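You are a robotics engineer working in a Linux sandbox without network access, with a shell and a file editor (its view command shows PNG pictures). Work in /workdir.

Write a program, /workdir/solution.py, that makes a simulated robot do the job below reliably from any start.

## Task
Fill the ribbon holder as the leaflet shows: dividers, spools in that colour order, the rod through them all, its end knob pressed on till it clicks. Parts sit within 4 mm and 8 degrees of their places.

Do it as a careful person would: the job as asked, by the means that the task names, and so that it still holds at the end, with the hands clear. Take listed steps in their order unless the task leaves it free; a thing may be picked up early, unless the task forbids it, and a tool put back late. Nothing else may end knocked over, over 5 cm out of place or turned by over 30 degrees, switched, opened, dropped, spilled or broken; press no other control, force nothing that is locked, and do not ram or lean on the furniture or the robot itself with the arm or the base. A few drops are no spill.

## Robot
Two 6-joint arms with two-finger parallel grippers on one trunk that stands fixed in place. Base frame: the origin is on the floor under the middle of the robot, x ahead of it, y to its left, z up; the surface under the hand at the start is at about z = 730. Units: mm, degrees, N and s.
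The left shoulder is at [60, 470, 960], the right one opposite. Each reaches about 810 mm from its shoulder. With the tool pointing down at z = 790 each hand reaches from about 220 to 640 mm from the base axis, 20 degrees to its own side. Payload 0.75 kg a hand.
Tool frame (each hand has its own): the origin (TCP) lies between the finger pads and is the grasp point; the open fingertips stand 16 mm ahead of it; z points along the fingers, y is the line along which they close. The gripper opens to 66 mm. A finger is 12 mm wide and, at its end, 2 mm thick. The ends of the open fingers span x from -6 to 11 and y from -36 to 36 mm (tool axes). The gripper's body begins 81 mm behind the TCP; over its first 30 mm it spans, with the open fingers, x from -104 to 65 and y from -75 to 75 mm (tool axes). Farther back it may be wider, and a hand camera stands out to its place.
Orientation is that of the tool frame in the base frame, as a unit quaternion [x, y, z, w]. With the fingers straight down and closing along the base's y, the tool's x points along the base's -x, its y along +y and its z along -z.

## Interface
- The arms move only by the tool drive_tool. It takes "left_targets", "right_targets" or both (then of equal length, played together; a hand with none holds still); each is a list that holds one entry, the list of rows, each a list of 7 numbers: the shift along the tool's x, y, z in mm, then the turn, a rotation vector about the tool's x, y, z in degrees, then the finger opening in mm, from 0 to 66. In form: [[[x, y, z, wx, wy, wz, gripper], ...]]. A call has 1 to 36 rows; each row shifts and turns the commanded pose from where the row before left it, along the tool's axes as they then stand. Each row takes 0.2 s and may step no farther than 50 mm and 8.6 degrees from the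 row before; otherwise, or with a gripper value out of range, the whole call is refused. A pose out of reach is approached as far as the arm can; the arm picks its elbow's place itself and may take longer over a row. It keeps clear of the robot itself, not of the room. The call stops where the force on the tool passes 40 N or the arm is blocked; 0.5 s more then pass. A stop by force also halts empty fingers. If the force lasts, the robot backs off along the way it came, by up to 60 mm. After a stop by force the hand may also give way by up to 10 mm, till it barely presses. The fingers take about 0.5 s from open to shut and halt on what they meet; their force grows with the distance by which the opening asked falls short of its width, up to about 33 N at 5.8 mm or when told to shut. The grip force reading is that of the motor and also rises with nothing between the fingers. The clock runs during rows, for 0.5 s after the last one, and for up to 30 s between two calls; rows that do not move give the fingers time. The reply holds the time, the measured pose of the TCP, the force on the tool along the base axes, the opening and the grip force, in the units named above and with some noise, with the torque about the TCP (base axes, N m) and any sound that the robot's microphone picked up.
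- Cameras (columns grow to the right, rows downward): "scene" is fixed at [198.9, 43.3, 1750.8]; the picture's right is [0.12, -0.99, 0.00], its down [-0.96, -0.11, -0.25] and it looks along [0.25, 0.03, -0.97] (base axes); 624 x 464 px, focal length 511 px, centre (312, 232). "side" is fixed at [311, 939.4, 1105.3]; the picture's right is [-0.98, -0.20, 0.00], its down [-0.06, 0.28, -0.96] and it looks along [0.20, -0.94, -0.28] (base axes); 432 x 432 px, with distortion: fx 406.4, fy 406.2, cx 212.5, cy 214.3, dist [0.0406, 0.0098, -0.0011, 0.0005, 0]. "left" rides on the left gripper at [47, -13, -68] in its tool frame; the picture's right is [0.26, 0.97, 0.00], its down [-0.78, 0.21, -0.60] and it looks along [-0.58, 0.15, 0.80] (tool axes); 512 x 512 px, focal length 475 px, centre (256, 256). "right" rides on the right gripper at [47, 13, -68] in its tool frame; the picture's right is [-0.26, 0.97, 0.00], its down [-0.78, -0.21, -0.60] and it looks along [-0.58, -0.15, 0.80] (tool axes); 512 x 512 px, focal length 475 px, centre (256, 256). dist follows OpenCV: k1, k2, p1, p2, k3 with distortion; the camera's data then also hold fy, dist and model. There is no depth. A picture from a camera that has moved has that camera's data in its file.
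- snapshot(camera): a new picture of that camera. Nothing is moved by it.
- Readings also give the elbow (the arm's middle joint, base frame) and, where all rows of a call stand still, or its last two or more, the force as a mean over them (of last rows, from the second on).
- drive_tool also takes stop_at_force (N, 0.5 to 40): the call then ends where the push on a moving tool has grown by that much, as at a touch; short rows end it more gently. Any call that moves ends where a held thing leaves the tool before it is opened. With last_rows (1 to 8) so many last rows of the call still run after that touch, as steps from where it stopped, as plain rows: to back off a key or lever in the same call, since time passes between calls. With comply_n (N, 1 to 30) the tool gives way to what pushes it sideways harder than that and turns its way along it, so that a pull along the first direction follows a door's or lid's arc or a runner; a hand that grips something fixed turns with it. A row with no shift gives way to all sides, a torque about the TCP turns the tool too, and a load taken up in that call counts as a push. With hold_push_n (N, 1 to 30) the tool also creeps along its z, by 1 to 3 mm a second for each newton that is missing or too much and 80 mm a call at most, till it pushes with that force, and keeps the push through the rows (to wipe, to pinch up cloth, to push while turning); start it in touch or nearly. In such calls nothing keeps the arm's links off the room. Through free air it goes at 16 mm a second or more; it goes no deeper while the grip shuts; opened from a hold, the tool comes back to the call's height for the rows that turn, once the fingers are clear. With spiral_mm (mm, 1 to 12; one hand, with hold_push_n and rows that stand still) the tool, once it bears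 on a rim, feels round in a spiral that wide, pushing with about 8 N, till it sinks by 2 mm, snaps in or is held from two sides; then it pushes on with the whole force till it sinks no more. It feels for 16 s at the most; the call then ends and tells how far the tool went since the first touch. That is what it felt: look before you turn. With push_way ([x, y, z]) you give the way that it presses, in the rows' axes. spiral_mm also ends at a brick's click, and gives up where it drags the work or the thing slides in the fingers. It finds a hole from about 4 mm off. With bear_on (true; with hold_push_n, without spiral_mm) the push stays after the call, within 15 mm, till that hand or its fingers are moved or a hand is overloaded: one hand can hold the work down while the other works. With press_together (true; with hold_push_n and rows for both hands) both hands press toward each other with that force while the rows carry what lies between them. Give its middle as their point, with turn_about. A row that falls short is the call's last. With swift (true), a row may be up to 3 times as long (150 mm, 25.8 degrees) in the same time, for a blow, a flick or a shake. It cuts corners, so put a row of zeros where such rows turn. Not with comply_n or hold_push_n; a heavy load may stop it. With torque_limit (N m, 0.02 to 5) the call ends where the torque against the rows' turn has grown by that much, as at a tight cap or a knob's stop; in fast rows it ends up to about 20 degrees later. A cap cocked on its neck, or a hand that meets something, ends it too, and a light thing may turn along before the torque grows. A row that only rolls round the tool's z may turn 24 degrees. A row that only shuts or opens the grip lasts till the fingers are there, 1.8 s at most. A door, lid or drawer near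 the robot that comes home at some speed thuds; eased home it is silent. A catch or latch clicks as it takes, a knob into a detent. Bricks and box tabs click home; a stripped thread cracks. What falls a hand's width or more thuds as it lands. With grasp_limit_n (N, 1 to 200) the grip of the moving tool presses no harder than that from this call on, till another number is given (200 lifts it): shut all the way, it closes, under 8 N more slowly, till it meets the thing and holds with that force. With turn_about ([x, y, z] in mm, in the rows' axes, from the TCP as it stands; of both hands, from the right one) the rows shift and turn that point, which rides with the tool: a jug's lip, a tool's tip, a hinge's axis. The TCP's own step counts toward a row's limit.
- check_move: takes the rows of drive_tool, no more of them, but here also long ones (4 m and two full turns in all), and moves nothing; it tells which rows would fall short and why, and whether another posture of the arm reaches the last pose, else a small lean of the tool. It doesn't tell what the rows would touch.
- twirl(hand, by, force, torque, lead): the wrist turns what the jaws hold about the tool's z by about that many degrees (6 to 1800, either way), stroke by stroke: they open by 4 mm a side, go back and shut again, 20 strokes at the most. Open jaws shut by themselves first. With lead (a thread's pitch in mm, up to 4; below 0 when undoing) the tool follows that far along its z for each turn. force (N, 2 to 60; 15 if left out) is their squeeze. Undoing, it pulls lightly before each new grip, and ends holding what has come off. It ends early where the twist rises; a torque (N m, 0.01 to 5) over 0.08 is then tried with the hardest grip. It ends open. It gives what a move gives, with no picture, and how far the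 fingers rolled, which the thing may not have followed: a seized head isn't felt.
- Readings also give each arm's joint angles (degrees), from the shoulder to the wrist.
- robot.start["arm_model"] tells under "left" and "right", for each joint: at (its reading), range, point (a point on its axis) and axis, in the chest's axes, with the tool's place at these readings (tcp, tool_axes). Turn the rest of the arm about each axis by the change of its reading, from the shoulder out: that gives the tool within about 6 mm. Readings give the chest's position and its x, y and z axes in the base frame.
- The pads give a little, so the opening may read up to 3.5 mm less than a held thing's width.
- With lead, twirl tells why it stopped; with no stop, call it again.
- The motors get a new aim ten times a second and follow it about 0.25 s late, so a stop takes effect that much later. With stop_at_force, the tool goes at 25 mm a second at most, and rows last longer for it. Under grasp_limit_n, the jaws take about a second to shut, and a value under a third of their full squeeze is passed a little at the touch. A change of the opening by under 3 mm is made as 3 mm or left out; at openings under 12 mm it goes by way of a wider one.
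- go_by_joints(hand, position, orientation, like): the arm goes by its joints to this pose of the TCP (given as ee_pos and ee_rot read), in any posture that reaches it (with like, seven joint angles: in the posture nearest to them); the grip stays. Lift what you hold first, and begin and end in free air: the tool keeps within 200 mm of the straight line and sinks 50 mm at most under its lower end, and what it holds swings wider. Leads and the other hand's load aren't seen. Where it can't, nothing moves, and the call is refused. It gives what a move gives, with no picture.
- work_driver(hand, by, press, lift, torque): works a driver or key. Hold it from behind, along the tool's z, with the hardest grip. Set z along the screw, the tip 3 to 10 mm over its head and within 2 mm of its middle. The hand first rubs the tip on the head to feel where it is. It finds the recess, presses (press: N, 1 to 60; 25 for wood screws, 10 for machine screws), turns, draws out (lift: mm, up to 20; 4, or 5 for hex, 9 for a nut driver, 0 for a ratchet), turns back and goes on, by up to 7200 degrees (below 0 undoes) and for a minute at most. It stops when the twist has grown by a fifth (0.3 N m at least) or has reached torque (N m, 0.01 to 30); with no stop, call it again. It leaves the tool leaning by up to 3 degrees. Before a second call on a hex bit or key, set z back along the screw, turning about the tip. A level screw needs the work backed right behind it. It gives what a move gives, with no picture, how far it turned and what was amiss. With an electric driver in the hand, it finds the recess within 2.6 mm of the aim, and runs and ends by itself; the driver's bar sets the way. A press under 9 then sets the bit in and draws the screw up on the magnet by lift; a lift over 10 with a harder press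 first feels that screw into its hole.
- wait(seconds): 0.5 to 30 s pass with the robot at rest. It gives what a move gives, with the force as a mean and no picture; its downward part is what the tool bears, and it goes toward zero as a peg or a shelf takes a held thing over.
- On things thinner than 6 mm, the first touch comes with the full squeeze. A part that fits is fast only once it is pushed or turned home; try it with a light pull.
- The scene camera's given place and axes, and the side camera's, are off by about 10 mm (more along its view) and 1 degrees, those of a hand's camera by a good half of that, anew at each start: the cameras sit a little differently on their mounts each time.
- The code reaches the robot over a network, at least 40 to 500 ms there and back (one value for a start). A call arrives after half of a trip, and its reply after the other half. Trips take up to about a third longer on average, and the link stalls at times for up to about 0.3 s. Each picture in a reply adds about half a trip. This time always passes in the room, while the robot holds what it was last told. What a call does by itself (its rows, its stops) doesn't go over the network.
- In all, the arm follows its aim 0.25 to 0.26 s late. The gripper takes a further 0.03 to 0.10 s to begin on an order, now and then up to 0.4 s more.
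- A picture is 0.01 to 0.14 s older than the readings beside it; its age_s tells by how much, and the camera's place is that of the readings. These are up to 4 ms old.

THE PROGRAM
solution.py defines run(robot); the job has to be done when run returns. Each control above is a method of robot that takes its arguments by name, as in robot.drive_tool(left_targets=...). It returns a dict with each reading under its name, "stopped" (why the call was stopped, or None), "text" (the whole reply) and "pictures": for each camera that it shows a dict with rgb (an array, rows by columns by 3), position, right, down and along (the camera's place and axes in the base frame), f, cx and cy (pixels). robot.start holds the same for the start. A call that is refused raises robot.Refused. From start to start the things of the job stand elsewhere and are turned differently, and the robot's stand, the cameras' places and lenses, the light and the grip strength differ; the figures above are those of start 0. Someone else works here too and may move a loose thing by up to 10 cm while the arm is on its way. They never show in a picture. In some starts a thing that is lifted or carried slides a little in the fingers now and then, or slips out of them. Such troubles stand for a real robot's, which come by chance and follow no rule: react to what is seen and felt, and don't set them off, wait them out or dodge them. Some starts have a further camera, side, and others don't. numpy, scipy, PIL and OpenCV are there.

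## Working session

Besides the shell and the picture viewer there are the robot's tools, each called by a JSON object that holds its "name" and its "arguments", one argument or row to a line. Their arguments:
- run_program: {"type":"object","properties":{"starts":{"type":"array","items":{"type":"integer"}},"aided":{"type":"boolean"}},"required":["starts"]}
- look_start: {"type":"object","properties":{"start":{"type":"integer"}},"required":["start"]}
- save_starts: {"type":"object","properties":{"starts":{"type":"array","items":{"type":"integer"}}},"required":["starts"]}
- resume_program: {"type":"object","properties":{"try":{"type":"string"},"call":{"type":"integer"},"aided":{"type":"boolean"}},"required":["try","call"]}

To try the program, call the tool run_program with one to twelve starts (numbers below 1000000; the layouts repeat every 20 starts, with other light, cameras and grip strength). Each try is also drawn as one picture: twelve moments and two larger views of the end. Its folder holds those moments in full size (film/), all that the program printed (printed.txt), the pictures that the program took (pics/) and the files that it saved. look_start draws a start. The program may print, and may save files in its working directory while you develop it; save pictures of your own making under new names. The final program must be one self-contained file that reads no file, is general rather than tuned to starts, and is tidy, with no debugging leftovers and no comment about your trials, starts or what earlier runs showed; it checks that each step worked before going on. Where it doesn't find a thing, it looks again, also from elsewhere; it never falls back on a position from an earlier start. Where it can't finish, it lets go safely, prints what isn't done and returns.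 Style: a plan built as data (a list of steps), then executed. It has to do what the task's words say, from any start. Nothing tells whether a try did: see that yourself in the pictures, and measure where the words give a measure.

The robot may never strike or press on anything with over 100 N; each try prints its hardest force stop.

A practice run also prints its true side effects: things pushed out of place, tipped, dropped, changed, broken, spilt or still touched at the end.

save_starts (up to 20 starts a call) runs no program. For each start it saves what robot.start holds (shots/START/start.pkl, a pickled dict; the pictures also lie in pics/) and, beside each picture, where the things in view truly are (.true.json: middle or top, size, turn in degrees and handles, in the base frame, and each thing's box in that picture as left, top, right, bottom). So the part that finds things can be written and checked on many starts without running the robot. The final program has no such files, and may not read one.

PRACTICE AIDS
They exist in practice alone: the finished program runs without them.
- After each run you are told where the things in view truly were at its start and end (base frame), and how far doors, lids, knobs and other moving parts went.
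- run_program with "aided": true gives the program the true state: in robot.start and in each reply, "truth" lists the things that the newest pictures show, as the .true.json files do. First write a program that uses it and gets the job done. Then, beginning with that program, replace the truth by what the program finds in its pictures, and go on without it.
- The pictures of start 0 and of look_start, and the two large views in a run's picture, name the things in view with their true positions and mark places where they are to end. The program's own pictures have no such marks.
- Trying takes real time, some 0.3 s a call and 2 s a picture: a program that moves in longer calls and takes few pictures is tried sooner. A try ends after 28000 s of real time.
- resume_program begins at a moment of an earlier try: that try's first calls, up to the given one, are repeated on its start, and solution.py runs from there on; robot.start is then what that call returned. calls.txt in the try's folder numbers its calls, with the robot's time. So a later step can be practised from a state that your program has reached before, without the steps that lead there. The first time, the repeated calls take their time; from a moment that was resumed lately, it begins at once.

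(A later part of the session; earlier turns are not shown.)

```bash
cd /workdir; ls; ls src dev; wc -l src/*; cat src/1_shapes.py
```

```text
__pycache__
dev
pics
runs
shots
solution.py
src
start0
tmp
dev:
b.sh
base0.py
base1.py
bundle.py
bundle2.py
bundle3.py
common.py
dbg.py
e1.py
e10.py
e11.py
e12.py
e2.py
e3.py
e4.py
e5.py
e6.py
e7.py
e8.py
e9.py
fing.py
geo.py
held.py
held2.py
hooks.py
j1.py
j2.py
j3.py
j4.py
j5.py
mont.py
par.json
par2.json
par3.json
plan.py
plan2.py
reach.py
stiff.py
v.py
v0.py
zoom.py

src:
1_shapes.py
2_vision.py
3_arm.py
4_bench.py
5_job.py
  278 src/1_shapes.py
  261 src/2_vision.py
  274 src/3_arm.py
  303 src/4_bench.py
  339 src/5_job.py
 1455 total
"""Fill the ribbon holder: dividers, spools, rod and end knob.

Everything is placed in the bench frame, whose origin is the middle of the mat on
the work board (x away from the robot, y to the left, z up). Units: mm, degrees, N.
Poses are 4x4 matrices. Parts are found by fitting their edges to pictures.
"""
import itertools
from collections import namedtuple

import cv2
import numpy as np
from numpy.linalg import inv, norm
from scipy.spatial.transform import Rotation


class Trouble(Exception):
    """A step did not work out."""


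# ------------------------------------------------------------------ poses

def frame(rotation, position):
    pose = np.eye(4)
    pose[:3, :3] = Rotation.from_matrix(rotation).as_matrix()
    pose[:3, 3] = position
    return pose


def shift(x=0.0, y=0.0, z=0.0):
    pose = np.eye(4)
    pose[:3, 3] = x, y, z
    return pose


def turn(x=0.0, y=0.0, z=0.0):
    pose = np.eye(4)
    pose[:3, :3] = cv2.Rodrigues(np.radians([x, y, z], dtype=float))[0]
    return pose


def carry(pose, points):
    return np.asarray(points, float) @ pose[:3, :3].T + pose[:3, 3]


def twist(to, start):
    """Shift and rotation vector, in outer axes, that lead from one pose to another."""
    spin = Rotation.from_matrix(to[:3, :3] @ start[:3, :3].T).as_rotvec(degrees=True)
    return np.r_[to[:3, 3] - start[:3, 3], spin]


def nudge(pose, step, pivot=None):
    """The pose after a twist about a pivot (by default its own origin)."""
    pivot = pose[:3, 3] if pivot is None else pivot
    return shift(*(pivot + step[:3])) @ turn(*step[3:]) @ shift(*-pivot) @ pose


def heading(pose):
    """Turn about the vertical, taken from the pose's y axis."""
    return np.degrees(np.arctan2(-pose[0, 1], pose[1, 1]))


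def unit(vectors):
    return vectors / (norm(vectors, axis=-1, keepdims=True) + 1e-12)


# ------------------------------------------------------------------ shapes

class Shape:
    """Edges to look for in pictures, and convex solids that hide them."""

    SPACING = 1.0

    def __init__(self):
        self.strokes, self.solids, self.drums, self.corners = [], [], [], []

    def line(self, a, b, drawn=True):
        a, b = np.array(a, float), np.array(b, float)
        count = max(1, round(norm(b - a) / self.SPACING) - 1)
        share = (np.arange(count)[:, None] + 1) / (count + 1)
        self.strokes.append((a + share * (b - a), np.tile(unit(b - a), (count, 1)), np.zeros((count, 3)), drawn))

    def loop(self, corners):
        for a, b in zip(corners, np.roll(corners, 1, axis=0)):
            self.line(a, b)

    def ring(self, centre, radius, axis=1, flush=True):
        """A circle. One that lies flush in a face is of no use when that face is seen at a graze."""
        angle = np.arange(0, 2 * np.pi, self.SPACING / radius)[:, None]
        u, v = np.eye(3)[(axis + 1) % 3], np.eye(3)[(axis + 2) % 3]
        self.strokes.append((centre + radius * (np.cos(angle) * u + np.sin(angle) * v),
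                             np.cos(angle) * v - np.sin(angle) * u, np.tile(flush * np.eye(3)[axis], (len(angle), 1)), True))

    def prism(self, outline, axis, low, high, edged=True):
        near, far = (np.insert(np.array(outline, float), axis, end, 1) for end in (low, high))
        way = np.eye(3)[axis]
        normals = np.vstack([unit(np.cross(np.roll(near, -1, 0) - near, way)), way, way])
        anchors = np.vstack([near, near[:1], far[:1]])
        normals *= np.sign(((anchors - (near + far).mean(0) / 2) * normals).sum(1))[:, None]
        self.solids.append((normals, (normals * anchors).sum(1)))
        self.corners += [near, far]
        for i in range(len(near) if edged else 0):
            for a, b in ((near[i], near[i - 1]), (far[i], far[i - 1]), (near[i], far[i])):
                self.line(a, b, drawn=False)

    def box(self, x, y, z):
        self.prism([(x[0], y[0]), (x[1], y[0]), (x[1], y[1]), (x[0], y[1])], 2, *z)

    def drum(self, radius, low, high, axis=1, rims=()):
        angle = np.arange(20) * np.pi / 10
        self.prism(radius * np.c_[np.cos(angle), np.sin(angle)], axis, low, high, edged=False)
        way = np.eye(3)[axis]
        self.drums.append((way, radius, np.arange(low + 1, high - 0.5, self.SPACING)))
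        for place, rim in rims:
            self.ring(way * place, rim, axis, flush=rim < 0.9 * radius)

    def finish(self):
        """Drop the edges that lie inside the shape or between flush faces."""
        points, ways, faces = (np.vstack([stroke[k] for stroke in self.strokes]) for k in range(3))
        drawn = np.concatenate([np.full(len(stroke[0]), stroke[3]) for stroke in self.strokes])
        u = unit(np.cross(ways, [0.31, 0.57, 0.76]))[:, None]
        angle = np.arange(36)[:, None] * np.pi / 18
        probes = points[:, None] + 0.1 * (np.cos(angle) * u + np.sin(angle) * np.cross(ways[:, None], u))
        inside = np.zeros(probes.shape[:2], bool)
        for normals, offsets in self.solids:
            inside |= (probes @ normals.T <= offsets + 1e-6).all(-1)
        filled = inside.sum(1)
        keep = drawn | ((abs(filled - 18) > 1) & (filled < 35))
        self.points, self.ways, self.faces = points[keep], ways[keep], faces[keep]
        self.corners = np.vstack(self.corners or [self.points])
        self.middle = (self.corners.min(0) + self.corners.max(0)) / 2
        self.radius = norm(self.corners - self.middle, axis=1).max()
        return self

    def edges(self, eye):
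        """Points on the edges and their directions, with the outlines of round faces."""
        plain = abs((unit(eye - self.points) * self.faces).sum(1)) >= 0.22 * self.faces.sum(1)
        points, ways = [self.points[plain]], [self.ways[plain]]
        for way, radius, places in self.drums:
            out = eye - way * (eye @ way)
            ratio = min(radius / norm(out), 0.99)
            for side in (-1, 1):
                offset = ratio * unit(out) + side * np.sqrt(1 - ratio ** 2) * np.cross(way, unit(out))
                points.append(places[:, None] * way + radius * offset)
                ways.append(np.tile(way, (len(places), 1)))
        return np.vstack(points), np.vstack(ways)

    def meets(self, points, margins):
        """Whether any of these points comes within its margin of the shape."""
        near = norm(points - self.middle, axis=1) < self.radius + margins
        return near.any() and any(((points[near] @ normals.T - offsets).max(1) < margins[near]).any()
                                  for normals, offsets in self.solids)

    def hides(self, eye, points):
        rays = points - eye
        hidden = np.zeros(len(points), bool)
        near = np.flatnonzero(norm(np.cross(unit(rays), self.middle - eye), axis=1) < self.radius)
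        for normals, offsets in self.solids if len(near) else ():
            slope = rays[near] @ normals.T + 1e-12
            reach = (offsets - 0.08 - normals @ eye) / slope
            hidden[near] |= np.where(slope < 0, reach, 0).max(1) < np.where(slope > 0, reach, 1).min(1)
        return hidden


BOARD_X, BOARD_Y = (-215.2, 133.5), (-360, 360)
MAT_X, MAT_Y, MAT_TOP = 65.4, 105, 0.8
HOLDER_END, HOLDER_WALL, HOLDER_FLOOR, HOLDER_SIDE, HOLDER_TOP = 76, 7.9, 8, 25.8, 53
HOLE_HEIGHT = 35.1
GROOVES = (42, 14, -14, -42)
BAYS = (56, 28, 0, -28, -56)
RACK_X, RACK_SLOTS = 40, (-190, -230, -270, -310)
RAILS_X, RAILS_Y = -110, (-330, -70)
STAND_X, STAND_Y, STAND_HEIGHT = -130, 200, 18.5
DIVIDER_HEIGHT = 41
SPOOL_RADIUS, SPOOL_HALF = 26.8, 9
ROD_SHAFT, ROD_TIP = 142, 164
KNOB_RADIUS, KNOB_HEIGHT = 10.8, 18
FINGER_END = 16


def board_shape():
    """The work board with its mat, divider rack, spool rails and rod stand."""
    shape = Shape()
    (x0, x1), (y0, y1) = BOARD_X, BOARD_Y
    shape.loop([(x0, y0, 0), (x1, y0, 0), (x1, y1, 0), (x0, y1, 0)])
    shape.loop([(x * MAT_X, y * MAT_Y, MAT_TOP) for x, y in ((-1, -1), (1, -1), (1, 1), (-1, 1))])
    ends = [RACK_SLOTS[0] + 15] + [y + gap for y in RACK_SLOTS for gap in (2.8, -2.8)] + [RACK_SLOTS[-1] - 15]
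    for side in (-1, 1):
        for high, low in zip(ends[::2], ends[1::2]):
            shape.box((RACK_X + side * 14, RACK_X + side * 26), (low, high), (0, 13.8))
        shape.box((RAILS_X + side * 19.2, RAILS_X + side * 28.8), RAILS_Y, (0, 6.3))
        for y in (STAND_Y - 50, STAND_Y + 50):
            shape.box((STAND_X + side * 5.2, STAND_X + side * 15), (y - 4, y + 4), (0, 20))
    return shape.finish()


def holder_shape():
    """Origin under its middle; the rod runs along y and enters at the +y end."""
    shape = Shape()
    inner = HOLDER_END - HOLDER_WALL
    ends = [inner] + [y + gap for y in GROOVES for gap in (2.6, -2.6)] + [-inner]
    for side, hole in ((1, 5.4), (-1, 3.6)):
        faces = sorted([side * inner, side * HOLDER_END])
        shape.prism([(-36, 0), (36, 0), (36, 47.9), (0, HOLDER_TOP), (-36, 47.9)], 1, *faces)
        for y in faces:
            shape.ring((0, y, HOLE_HEIGHT), hole)
        shape.box((side * 31.9, side * 36), (-inner, inner), (0, HOLDER_SIDE))
        for high, low in zip(ends[::2], ends[1::2]):
            shape.box((side * 28, side * 31.9), (low, high), (HOLDER_FLOOR, HOLDER_SIDE))
    shape.box((-31.9, 31.9), (-inner, inner), (0, HOLDER_FLOOR))
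    return shape.finish()


def divider_shape():
    """Origin in the middle of its lower edge; its faces look along y."""
    shape = Shape()
    top = DIVIDER_HEIGHT - 0.3
    shape.prism([(-30.9, 0), (30.9, 0), (30.9, 29.7), (20, top), (-20, top), (-30.9, 29.7)], 1, -1.95, 1.95)
    for y in (-1.95, 1.95):
        shape.ring((0, y, 26.8), 6.2)
    return shape.finish()


def spool_shape():
    """Origin in its middle; its axis is y."""
    shape = Shape()
    shape.drum(25.8, -7.9, 7.9)
    for side in (-1, 1):
        face = side * SPOOL_HALF
        rims = [(face, rim) for rim in (SPOOL_RADIUS, 22.9, 15, 7.9)] + [(side * 7.9, SPOOL_RADIUS)]
        shape.drum(SPOOL_RADIUS, *sorted([side * 7.9, face]), rims=rims)
    return shape.finish()


def rod_shape():
    """Origin under its head; the tip points along -y."""
    shape = Shape()
    shape.drum(11, 1.5, 16, rims=[(0.4, 10.6), (16.5, 10.7)])
    shape.drum(4.5, -ROD_SHAFT + 1, 1.5)
    shape.drum(2.9, -ROD_TIP + 2, -ROD_SHAFT - 1, rims=[(-ROD_TIP + 1, 2.2)])
    return shape.finish()


def knob_shape():
    """Origin at the mouth of its hole; the dome looks along z."""
    shape = Shape()
    shape.drum(KNOB_RADIUS, 0, 16.7, axis=2, rims=[(-0.1, 3.4), (0.2, 10.6), (16.7, 10.6)])
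    return shape.finish()


def finger_corner(opening, side, back, near, outer):
    """A corner of a finger's cross-section, so far back from its end (tool frame)."""
    x = 5.05 + 0.19 * back if near else -5.05 - 0.358 * back
    y = opening / 2 + 0.1 * back + outer * (1.85 + 0.347 * back)
    return np.array([x, side * y, FINGER_END - back])


def fingers_shape(opening):
    """The edges of both fingers that stand out against the background."""
    shape = Shape()
    for side in (-1, 1):
        shape.line(finger_corner(opening, side, 0, False, 0), finger_corner(opening, side, 0, True, 0))
        for near in (False, True):
            shape.line(*(finger_corner(opening, side, back, near, near) for back in (0, 50)))
    return shape.finish()


def hand_points(opening):
    """Points that outline the fingers, their slide and what stands out on both sides of it (tool frame)."""
    fingers = itertools.product((-1, 1), range(0, 67, 6), (0, 1), (0, 1))
    slide = itertools.product(range(-33, 34, 11), range(-75, 76, 15), (-78, -110))
    camera = itertools.product((40, 52, 65), range(-28, 29, 14), (-64, -84))
    housing = itertools.product(range(-104, -40, 12), range(-24, 25, 12), (-88, -125))
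    return np.array([*(finger_corner(opening, *corner) for corner in fingers), *slide, *camera, *housing], float)


BOARD, HOLDER, DIVIDER = board_shape(), holder_shape(), divider_shape()
SPOOL, ROD, KNOB = spool_shape(), rod_shape(), knob_shape()
```

```bash
cd /workdir; cat src/2_vision.py
```

```text
# ------------------------------------------------------------------ pictures

class Picture:
    """A camera's picture, ready for edge searches."""

    BINS = 8

    def __init__(self, shot):
        self.rgb = np.ascontiguousarray(shot["rgb"])
        self.given = frame(np.array([shot["right"], shot["down"], shot["along"]], float).T, shot["position"])
        self.focal = np.array([shot["f"], shot.get("fy", shot["f"])], float)
        self.centre = np.array([shot["cx"], shot["cy"]], float) - 0.5
        if shot.get("dist") is not None:
            lens = np.array([[self.focal[0], 0, self.centre[0]], [0, self.focal[1], self.centre[1]], [0, 0, 1]])
            self.rgb = cv2.undistort(self.rgb, lens, np.array(shot["dist"], float))
        self.size = np.array(self.rgb.shape[1::-1])
        gain = 185 / max(np.percentile(self.rgb.max(2), 85), 60)
        self.light = cv2.GaussianBlur((self.rgb * np.float32(gain)) ** 2, (0, 0), 0.8)
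        self.covered = np.zeros(self.rgb.shape[:2], np.uint8)
        self.camera = self.given
        self.distances = None

    def project(self, points):
        local = carry(inv(self.camera), points)
        return local[..., :2] / np.maximum(local[..., 2:], 4) * self.focal + self.centre

    def on_level(self, pixels, height):
        """Where the rays through these pixels meet a level plane."""
        flat = (np.asarray(pixels, float) - self.centre) / self.focal
        rays = np.concatenate([flat, np.ones_like(flat[..., :1])], -1) @ self.camera[:3, :3].T
        return self.camera[:3, 3] + rays * (height - self.camera[2, 3]) / np.minimum(rays[..., 2:], -1e-6)

    def cover(self, points):
        """Keep the outline of these points out of later searches."""
        hull = cv2.convexHull(self.project(points).round().astype(np.int32))
        cv2.polylines(cv2.fillConvexPoly(self.covered, hull, 1), [hull], True, 1, 9)

    def cover_fingers(self, mount, opening):
        self.camera = mount
        for side in (-1, 1):
            self.cover([finger_corner(opening, side, *k) for k in itertools.product((0, 62), (0, 1), (0, 1))])

    def shows(self, pixels):
        spot = np.clip(pixels, 0, self.size - 1).round().astype(int)
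        inside = ((pixels > 3) & (pixels < self.size - 4)).all(-1)
        return inside & (self.covered[spot[..., 1], spot[..., 0]] == 0)

    def edge_distances(self):
        """For each direction, every pixel's distance from the nearest edge that runs that way."""
        if self.distances is None:
            smooth = cv2.GaussianBlur(np.sqrt(self.light), (0, 0), 0.8)
            dx, dy = cv2.Sobel(smooth, -1, 1, 0), cv2.Sobel(smooth, -1, 0, 1)
            best = (dx ** 2 + dy ** 2).argmax(2)[..., None]
            dx, dy = (np.take_along_axis(d, best, 2)[..., 0] for d in (dx, dy))
            edge = cv2.Canny(dx.astype(np.int16), dy.astype(np.int16), 20, 36, L2gradient=True) > 0
            edge &= self.covered == 0
            way = np.arctan2(dy, dx) / np.pi * self.BINS
            self.distances = np.array([
                cv2.distanceTransform(
                    np.uint8(~(edge & (abs((way - k + self.BINS / 2) % self.BINS - self.BINS / 2) < 0.95))),
                    cv2.DIST_L2, 3)
                for k in range(self.BINS)])
        return self.distances

    def find_edges(self, pixels, normals, reach):
        """Offsets along the normals to the likeliest edges, and how clear these are."""
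        steps = np.arange(-reach - 1.5, reach + 1.6, 0.5)
        profile = 0
        for along in (-2, -1, 0, 1, 2):
            spots = pixels[:, None] + steps[:, None] * normals[:, None] + along * normals[:, None, ::-1] * [1, -1]
            profile = profile + cv2.remap(self.light, np.float32(spots), None, cv2.INTER_LINEAR,
                                          borderMode=cv2.BORDER_REPLICATE) / 5
        slope = norm(profile[:, 4:] - profile[:, :-4], axis=2)
        contrast = norm(np.sqrt(profile[:, 5:-1]) - np.sqrt(profile[:, 1:-5]), axis=2)
        before, peak, after, steps = slope[:, :-2], slope[:, 1:-1], slope[:, 2:], steps[3:-3]
        merit = ((peak >= before) & (peak > after)) * np.minimum(contrast, 35) * np.exp(-(steps / reach) ** 2)
        pick = np.arange(len(pixels)), merit.argmax(1)
        bend = np.minimum(before[pick] - 2 * peak[pick] + after[pick], -1e-6)
        offsets = steps[pick[1]] + 0.25 * np.clip((before[pick] - after[pick]) / bend, -1, 1)
        return offsets, np.clip((contrast[pick] - 5) / 14, 0, 1) * (merit[pick] > 0)


class Thing:
    """A shape at a pose, with the doubt about that pose.

    The doubt is given along and about the axes of the hinge, by default the bench's at the thing's origin.
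    A thing that rides on another moves with it.
    """

    def __init__(self, name, shape, pose, doubt=(0, 0, 0, 0, 0, 0), hinge=None, rides_on=None):
        self.name, self.shape, self.pose = name, shape, pose
        self.doubt, self.hinge, self.rides_on = np.array(doubt, float), hinge, rides_on
        self.seen = 0
        self.support = 0.0

    def copy(self, pose=None, doubt=None):
        return Thing(self.name, self.shape, self.pose if pose is None else pose,
                     self.doubt if doubt is None else doubt, self.hinge, self.rides_on)

    def spread(self):
        """The twists that unit errors give, and the point that they turn about."""
        hinge = shift(*self.pose[:3, 3]) if self.hinge is None else self.hinge
        return (np.kron(np.eye(2), hinge[:3, :3]) * self.doubt)[:, self.doubt > 0], hinge[:3, 3]


class Fit:
    """Moves the camera and the things, each within its doubt, till their edges match a picture.

    The camera's doubt is a matrix that takes independent unit errors to a twist about the pivot.
    The things passed in are not changed: the fitted copies are in `things`. Screens only hide.
    """

    NOISE = 0.8
    STRIDE = 6

    def __init__(self, picture, camera, things, spread=None, pivot=None, screens=()):
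        self.picture, self.screens = picture, screens
        self.things = [thing.copy() for thing in things]
        self.starts = [camera] + [thing.pose for thing in things]
        own = np.zeros((6, 0)) if spread is None else spread, camera[:3, 3] if pivot is None else pivot
        self.spreads, self.pivots = zip(own, *(thing.spread() for thing in things))
        self.moves = np.array([[False] + [mover is None or mover.name in (thing.name, thing.rides_on) for thing in things]
                               for mover in [None, *things]])
        ends = np.cumsum([0] + [spread.shape[1] for spread in self.spreads])
        self.blocks = [slice(a, b) for a, b in zip(ends, ends[1:])]
        self.errors = np.zeros(ends[-1])
        self.covariance = np.eye(ends[-1])
        self.random = np.random.default_rng(0)
        self.place()
        self.sample()
        if len(self.points) >= 8:
            self.solve()

    def solve(self):
        loose = [k for k in range(1, len(self.blocks)) if self.sway(k, self.moves[k, self.owners]) > 4]
        firm = ~self.moves[loose].any(0)[self.owners]
        self.search(0, firm if firm.sum() > 120 else np.ones_like(firm))
        for k in loose:
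            self.search(k, self.moves[k, self.owners])
        for reach in (6, 4, 3, 2):
            self.refine(reach)

    def place(self):
        steps = [nudge(np.eye(4), spread @ self.errors[block], pivot)
                 for spread, block, pivot in zip(self.spreads, self.blocks, self.pivots)]
        self.camera = self.picture.camera = steps[0] @ self.starts[0]
        for k, thing in enumerate(self.things, 1):
            thing.pose = self.starts[k]
            for mover in np.flatnonzero(self.moves[:, k])[:0:-1]:
                thing.pose = steps[mover] @ thing.pose

    def sample(self):
        """Choose evenly spaced edge points that the camera can see."""
        picture, eye = self.picture, self.camera[:3, 3]
        found = []
        for k, thing in enumerate(self.things, 1):
            points, ways = thing.shape.edges(carry(inv(thing.pose), eye))
            points = carry(thing.pose, points)
            pixels = picture.project(points)
            along = picture.project(points + Shape.SPACING * ways @ thing.pose[:3, :3].T) - pixels
            keep = np.arange(len(points)) * 0.618034 % 1 < norm(along, axis=1) / self.STRIDE
            keep &= picture.shows(pixels) & ((points - eye) @ self.camera[:3, 2] > 15)
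            found.append((points[keep], unit(along[keep])[:, ::-1] * [-1, 1], np.full(keep.sum(), k)))
        points, normals, owners = (np.concatenate(column) for column in zip(*found))
        clear = np.ones(len(points), bool)
        for thing in (*self.things, *self.screens):
            back = inv(thing.pose)
            clear[clear] = ~thing.shape.hides(carry(back, eye), carry(back, points[clear]))
        self.points, self.normals, self.owners = points[clear], normals[clear], owners[clear]

    def slopes(self, k, chosen):
        """How far the chosen edges move across themselves for each unit error of block k."""
        points = self.points[chosen]
        local = carry(inv(self.camera), points)
        across = self.normals[chosen] * self.picture.focal / local[:, 2:]
        pull = np.c_[across, -(across * local[:, :2]).sum(1) / local[:, 2]] @ self.camera[:3, :3].T
        rows = np.c_[pull, np.radians(np.cross(points - self.pivots[k], pull))] @ self.spreads[k]
        return rows if k else -rows

    def sway(self, k, chosen):
        return np.sqrt((self.slopes(k, chosen) ** 2).sum(1).mean()) if chosen.sum() >= 8 else 0.0

    def search(self, k, chosen):
        """Coarse-to-fine random search over block k, scored by nearness to the picture's edges."""
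        sway = self.sway(k, chosen)
        if sway < 2:
            return
        chosen = self.random.permutation(np.flatnonzero(chosen))[:220]
        _, gains, modes = np.linalg.svd(self.slopes(k, chosen) / np.sqrt(len(chosen)), full_matrices=False)
        modes, gains = modes[gains > 0.3], gains[gains > 0.3]
        distances = self.picture.edge_distances()
        normals = self.normals[chosen]
        bins = np.round(np.arctan2(normals[:, 1], normals[:, 0]) / np.pi * Picture.BINS).astype(int) % Picture.BINS
        arms = self.points[chosen] - self.pivots[k]
        now = self.errors[self.blocks[k]]

        def score(trials, blur):
            steps = trials @ modes @ self.spreads[k].T * (1 if k else -1)
            spins = Rotation.from_rotvec(steps[:, 3:], degrees=True).as_matrix()
            pixels = self.picture.project(arms @ spins.transpose(0, 2, 1) + (steps[:, :3] + self.pivots[k])[:, None])
            spot = np.clip(pixels, 0, self.picture.size - 1).round().astype(int)
            match = 1 / (1 + (distances[bins, spot[..., 1], spot[..., 0]] / blur) ** 2)
            match = np.where(self.picture.shows(pixels), match, 0.3).mean(1)
            return match - 0.003 * ((now + trials @ modes) ** 2).sum(1)

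        blur = max(2.0, sway / 4)
        trials = 1.3 * self.random.standard_normal((int(min(120 * sway, 3000)), len(gains)))
        trials[0] = 0
        while True:
            trials = trials[np.argsort(-score(trials, blur))]
            if blur < 1.6:
                break
            seeds = []
            while len(trials) and len(seeds) < (16 if blur > 3 else 6):
                seeds.append(trials[0])
                trials = trials[norm((trials - trials[0]) * gains, axis=1) > blur]
            scatter = self.random.standard_normal((60, len(seeds), len(gains))) * np.minimum(0.6 * blur / gains, 0.7)
            scatter[0] = 0
            trials = (np.array(seeds) + scatter).reshape(-1, len(gains))
            blur *= 0.65
        self.errors[self.blocks[k]] = now + trials[0] @ modes
        self.place()
        self.sample()

    def refine(self, reach):
        """One round of robust least squares on the edges found within reach."""
        if len(self.points) < 8:
            return
        offsets, clarity = self.picture.find_edges(self.picture.project(self.points), self.normals, reach)
        rows = np.zeros((len(offsets), len(self.errors)))
        for k, block in enumerate(self.blocks):
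            chosen = self.moves[k, self.owners]
            rows[chosen, block] = self.slopes(k, chosen)
        step = np.zeros(len(self.errors))
        for width in (0.6, 0.4, 0.25):
            weights = clarity / (1 + ((offsets - rows @ step) / (width * reach)) ** 2) / (self.NOISE * reach / 2) ** 2
            self.covariance = inv(rows.T @ (rows * weights[:, None]) + np.eye(len(step)))
            step = self.covariance @ (rows.T @ (weights * offsets) - self.errors)
        matched = np.minimum(2 * clarity, 1) * (abs(offsets - rows @ step) < 1)
        for k, thing in enumerate(self.things, 1):
            thing.seen = int((self.owners == k).sum())
            thing.support = matched[self.owners == k].sum() / max(thing.seen, 1)
        self.errors += step
        self.place()
        if reach > 2:
            self.sample()

    @property
    def matches(self):
        return sum(thing.seen * thing.support for thing in self.things)

    @property
    def support(self):
        return self.matches / max(sum(thing.seen for thing in self.things), 1)

    def camera_error(self):
        """The camera's unit errors as fitted, and a square root of what doubt about them is left."""
        block = self.blocks[0]
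        return self.errors[block], np.linalg.cholesky(self.covariance[block, block])
```

```bash
cd /workdir; cat src/3_arm.py
```

```text
# ------------------------------------------------------------------ arms

DOWN = turn(y=180)
TRAVEL_HEIGHT = 140
FAST = 36  # mm a row
EASY_ELBOW, USABLE_ELBOW = 50, 37


def solve(forward, pose, joints):
    """Joint angles near the given ones at which forward() gives the pose, and the miss that is left."""
    for _ in range(40):
        reached, slopes = forward(joints)[:2]
        miss = twist(pose, reached)
        if abs(miss).max() < 0.002:
            break
        step = np.linalg.solve(slopes.T @ slopes + 1e-4 * np.eye(6), slopes.T @ miss)
        joints = joints + step * min(1, 20 / abs(step).max())
    return joints, abs(miss).max()


def lever(offset):
    """Takes a twist about a point to the same twist about a point at this offset from it."""
    matrix = np.eye(6)
    matrix[:3, 3:] = np.radians(np.cross(np.eye(3), offset)).T
    return matrix


class Chain:
    """An arm's kinematics as the robot reads them, in the base frame."""

    REAL = [0, 1, 3, 4, 5, 6]

    def __init__(self, start, side):
        model = start["arm_model"][side]
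        chest = frame(np.array(start["chest axes"]).T, start["chest position"])
        self.home, self.limits, points, axes = (np.array(model[key])[self.REAL]
                                                for key in ("at", "range", "point", "axis"))
        self.points, self.axes = carry(chest, points), unit(axes @ chest[:3, :3].T)
        self.tool = chest @ frame(np.array(model["tool_axes"]).T, model["tcp"])

    def forward(self, joints):
        """The tool's pose, and its twist for a degree of each joint."""
        pose, axes, points = np.eye(4), [], []
        for axis, point, angle in zip(self.axes, self.points, joints - self.home):
            axes.append(pose[:3, :3] @ axis)
            points.append(carry(pose, point))
            pose = pose @ shift(*point) @ turn(*axis * angle) @ shift(*-point)
        pose = pose @ self.tool
        return pose, np.c_[np.radians(np.cross(axes, pose[:3, 3] - points)), axes].T


class Arm:
    """Moves one hand in the bench frame.

    How far the tool truly lies from its readings is learnt on the way, by a Kalman filter
    that the hand camera feeds.
    """

    # Errors of the readings: joint zeros, joint sag, the bench's place, and a rest that is local.
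    DOUBT = np.r_[0.6, 0.6, 0.8, 2.2, 2.2, 3.2, 0.01, 0.06, 0.1, 0.3, 0.4, 0.01,
                  18, 18, 5, 0.3, 0.3, 1.1, 1.2, 1.2, 1.2, 0.4, 0.4, 0.4]
    LOCAL = slice(18, 24)
    JITTER = np.r_[0.3, 0.3, 0.3, 0.15, 0.15, 0.15]
    STRAIGHT_ELBOW = 22
    STIFFNESS = np.r_[1.4, 2.0, 4.0, 1.15, 1.6, 1.4]  # N m a degree

    def __init__(self, robot, side):
        self.robot, self.side = robot, side
        self.chain = Chain(robot.start, side)
        self.joints = self.chain.home
        self.aim = self.take(robot.start)
        self.opening = 66.0
        self.command = self.joints
        self.read_mount = self.mount = inv(self.aim) @ Picture(robot.start["pictures"][side]).given
        self.mount_spread = np.kron(np.eye(2), self.mount[:3, :3]) * [4, 4, 8, 0.55, 0.55, 0.55]
        self.base = np.eye(4)
        self.errors, self.covariance = np.zeros(len(self.DOUBT)), np.diag(self.DOUBT ** 2)
        self.looked_from = self.aim
        self.held, self.width, self.hold, self.grasped = None, 0, np.eye(4), np.eye(4)

    # What the arm knows about itself.

    def take(self, reply):
        """Take in a reply's readings."""
        self.reply = reply
        self.gap = reply[self.side + "_opening"]
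        self.force = np.array(reply[self.side + "_ft_force"])
        pose = frame(Rotation.from_quat(reply[self.side + "_ee_rot"]).as_matrix(), reply[self.side + "_ee_pos"])
        self.joints = solve(self.chain.forward, pose, np.array(reply[self.side + "_joint angles"])[Chain.REAL])[0]
        return pose

    def forward(self, joints):
        """The tool's true pose at these readings, and its twists for the joints and for the errors."""
        load = self.chain.forward(joints)[1][2]
        pose, slopes = self.chain.forward(joints + self.errors[:6] + self.errors[6:12] * load)
        base = nudge(self.base, self.errors[12:18], np.zeros(3))
        pose, slopes = base @ pose, np.kron(np.eye(2), base[:3, :3]) @ slopes
        return (nudge(pose, self.errors[self.LOCAL]), slopes,
                np.c_[slopes, slopes * load, lever(pose[:3, 3]), np.eye(6)])

    @property
    def tool(self):
        return self.forward(self.joints)[0]

    @property
    def shoulder(self):
        return carry(self.base, self.chain.points[1])

    def pinches(self, width):
        return width - min(4, width * 0.6) < self.gap < width + 2

    def joints_for(self, pose, seed=None):
        """Joint angles that reach a pose, or None."""
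        joints, miss = solve(self.forward, pose, self.chain.home if seed is None else seed)
        if seed is None:
            joints = (joints + 180) % 360 - 180
        within = (joints > self.chain.limits[:, 0] + 3).all() and (joints < self.chain.limits[:, 1] - 3).all()
        return joints if miss < 0.01 and within and joints[2] > self.STRAIGHT_ELBOW else None

    def comfort(self, pose):
        """How far elbow and wrist are from straight, at a pose and on the way down to it."""
        low = self.joints_for(pose)
        high = None if low is None else self.joints_for(shift(z=max(TRAVEL_HEIGHT - pose[2, 3], 0)) @ pose, low)
        return 0 if high is None or abs(low[5]) > 160 else min(low[2], high[2], 2.5 * low[4], 2.5 * high[4])

    def picture(self):
        """A new picture from the hand camera; the doubt about the tool grows with the way since the last."""
        picture = Picture(self.robot.snapshot(camera=self.side)["pictures"][self.side])
        read = picture.given @ inv(self.read_mount)
        self.joints = solve(self.chain.forward, read, self.joints)[0]
        keep = np.ones(len(self.errors))
        keep[self.LOCAL] = np.exp(-norm(twist(read, self.looked_from) * [1, 1, 1, 4, 4, 4]) / 200)
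        self.errors = self.errors * keep
        self.covariance = self.covariance * np.outer(keep, keep) + np.diag((1 - keep ** 2) * self.DOUBT ** 2)
        self.covariance[self.LOCAL, self.LOCAL] += np.diag(self.JITTER ** 2)
        self.looked_from = read
        return picture

    def calibrate(self, picture):
        """Find how the camera sits on the hand, from the fingers in its picture."""
        fingers = Thing("fingers", fingers_shape(self.gap), np.eye(4), (0, 0.1, 0, 0, 0, 0))
        fit = Fit(picture, self.mount, [fingers], self.mount_spread)
        if fit.support > 0.6:
            self.mount, self.mount_spread = fit.camera, self.mount_spread @ fit.camera_error()[1]
        return fit.support > 0.6

    def fit(self, picture, things, widen=1.0):
        pose, _, slopes = self.forward(self.joints)
        spread = widen * np.linalg.cholesky(slopes @ self.covariance @ slopes.T)
        return Fit(picture, pose @ self.mount, things, spread, pose[:3, 3])

    def learn(self, fit):
        """Correct the model of the readings by a fit of the hand camera's picture."""
        slopes = self.forward(self.joints)[2]
        before = slopes @ self.covariance @ slopes.T
        gain = self.covariance @ slopes.T @ inv(before)
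        left = fit.spreads[0] @ fit.camera_error()[1]
        self.covariance = self.covariance - gain @ (before - left @ left.T) @ gain.T
        for _ in range(3):
            self.errors = self.errors + gain @ twist(fit.camera @ inv(self.mount), self.tool)

    # Moves.

    def rows(self, commands):
        """The rows that take the robot's aim through these joint commands."""
        rows = []
        for joints in commands:
            start, way = self.aim, twist(self.chain.forward(joints)[0], self.aim)
            count = int(max(norm(way[:3]) / 49, norm(way[3:]) / 8.4)) + 1
            for k in range(1, count + 1):
                row = twist(inv(self.aim) @ nudge(start, way * k / count), np.eye(4)).round(2)
                rows.append([*row.tolist(), float(self.opening)])
                self.aim = self.aim @ nudge(np.eye(4), row)
        self.command = commands[-1]
        return rows

    def drive(self, commands):
        """Send joint commands; returns why the robot stopped, if it did."""
        rows = self.rows(commands)
        for first in range(0, len(rows), 36):
            reply = self.robot.drive_tool(**{self.side + "_targets": [rows[first:first + 36]]})
            self.take(reply)
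            if reply["stopped"]:
                self.settle()
                break
        if self.held and not self.pinches(self.width):
            lost, self.held = self.held, None
            lost.pose, lost.last_pose = None, self.tool @ self.hold
            raise Trouble(f"the {lost.name} slipped out of the fingers")
        return reply["stopped"]

    def settle(self):
        """Command the arm to stay where it is. Rows are relative, so this also fixes where they start from."""
        self.command = self.joints + self.lead(self.joints, 0)
        self.aim = self.chain.forward(self.command)[0]
        try:
            self.take(self.robot.go_by_joints(
                hand=self.side, position=self.aim[:3, 3].tolist(), like=np.insert(self.command, 2, 0).tolist(),
                orientation=Rotation.from_matrix(self.aim[:3, :3]).as_quat().tolist()))
        except self.robot.Refused:
            pass

    def lead(self, joints, ways):
        """How far the command must lie beyond joints that sag and that slide these ways against friction."""
        load = -self.chain.forward(joints)[1][2]
        sag = np.r_[0, 0.194 * load[1] - 0.11 * load[2], 0.09 * load[2], 0.12 * load[3], 0, 0]
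        return ways * np.r_[0.15, 0.07 + 0.085 * load[1], 0.34, 0.09, 0.12, 0.08] - sag

    def pressing(self, pose, force):
        """The joint command with which the tool, held at a pose, presses with this force."""
        joints = solve(self.forward, pose, self.joints)[0]
        torques = np.degrees(force @ self.forward(joints)[1][:3]) / 1000
        return joints + self.lead(joints, 0) + torques / self.STIFFNESS

    def path(self, legs, ease=True):
        """Joint angles, row by row, along straight legs given as (pose, mm a row); None if out of reach."""
        poses = [self.tool] + [pose for pose, _ in legs]
        ways = [twist(end, start) for start, end in zip(poses, poses[1:])]
        lengths = [max(norm(way[:3]), 5 * norm(way[3:]), 0.01) for way in ways]
        path, done = [self.joints], 0
        for start, way, length, (_, pace) in zip(poses, ways, lengths, legs):
            share = 0
            while share < 1:
                step = min(pace, 3 + 1.5 * done, 0.5 + 0.45 * (sum(lengths) - done) if ease else pace)
                step = min(step, (1 - share) * length + 1e-6)
                share, done = share + step / length, done + step
                path.append(self.joints_for(nudge(start, way * share), path[-1]))
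                if path[-1] is None:
                    return None

    def follow(self, path, free=True):
        """Drive along a joint path, leading each joint by as much as it will trail."""
        if path is None:
            raise Trouble(f"the {self.side} hand does not reach that far")
        ways, commands = np.zeros(6), []
        for before, joints in zip(path, path[1:]):
            ways = np.clip(ways + (joints - before) / 0.08, -1, 1)
            commands.append(joints + self.lead(joints, ways))
        stopped = self.drive(commands)
        if free and stopped:
            raise Trouble(f"the {self.side} arm was stopped: {stopped}")

    def move(self, *legs, ease=True, free=True):
        self.follow(self.path(legs, ease), free)

    def travel(self, pose, ease=True):
        """Go to a pose over the top of everything on the bench: straight if that can be, else by the joints."""
        here = self.tool
        height = max(TRAVEL_HEIGHT, min(here[2, 3], pose[2, 3]))
        stations = [shift(z=height - end[2, 3]) @ end for end in (here, pose) if end[2, 3] < height - 12]
        path = self.path([(station, FAST) for station in (*stations, pose)], ease)
        if path is None or norm(twist(pose, here)[3:]) > 50:
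            self.follow(self.swing(pose))
            path = self.path([(pose, FAST)], ease)
        self.follow(path)

    def swing(self, pose):
        """A joint path that rises and then swings to high above a pose, or None."""
        for height in range(TRAVEL_HEIGHT + 30, TRAVEL_HEIGHT - 21, -10):
            start, end = (shift(z=max(height - end[2, 3], 0)) @ end for end in (self.tool, pose))
            rise, joints = self.path([(start, FAST)], False), self.joints_for(end)
            if rise is not None and joints is not None:
                angles = np.linspace(0, np.pi, int(abs(joints - rise[-1]).max() / 4) + 3)[1:, None]
                return np.vstack([rise, rise[-1] + (1 - np.cos(angles)) / 2 * (joints - rise[-1])])
        return None

    def grip(self, opening):
        """Stop pressing on anything, then move the fingers."""
        self.drive([self.joints + self.lead(self.joints, 0)])
        self.opening = min(opening, 66)
        self.drive([self.command])
```

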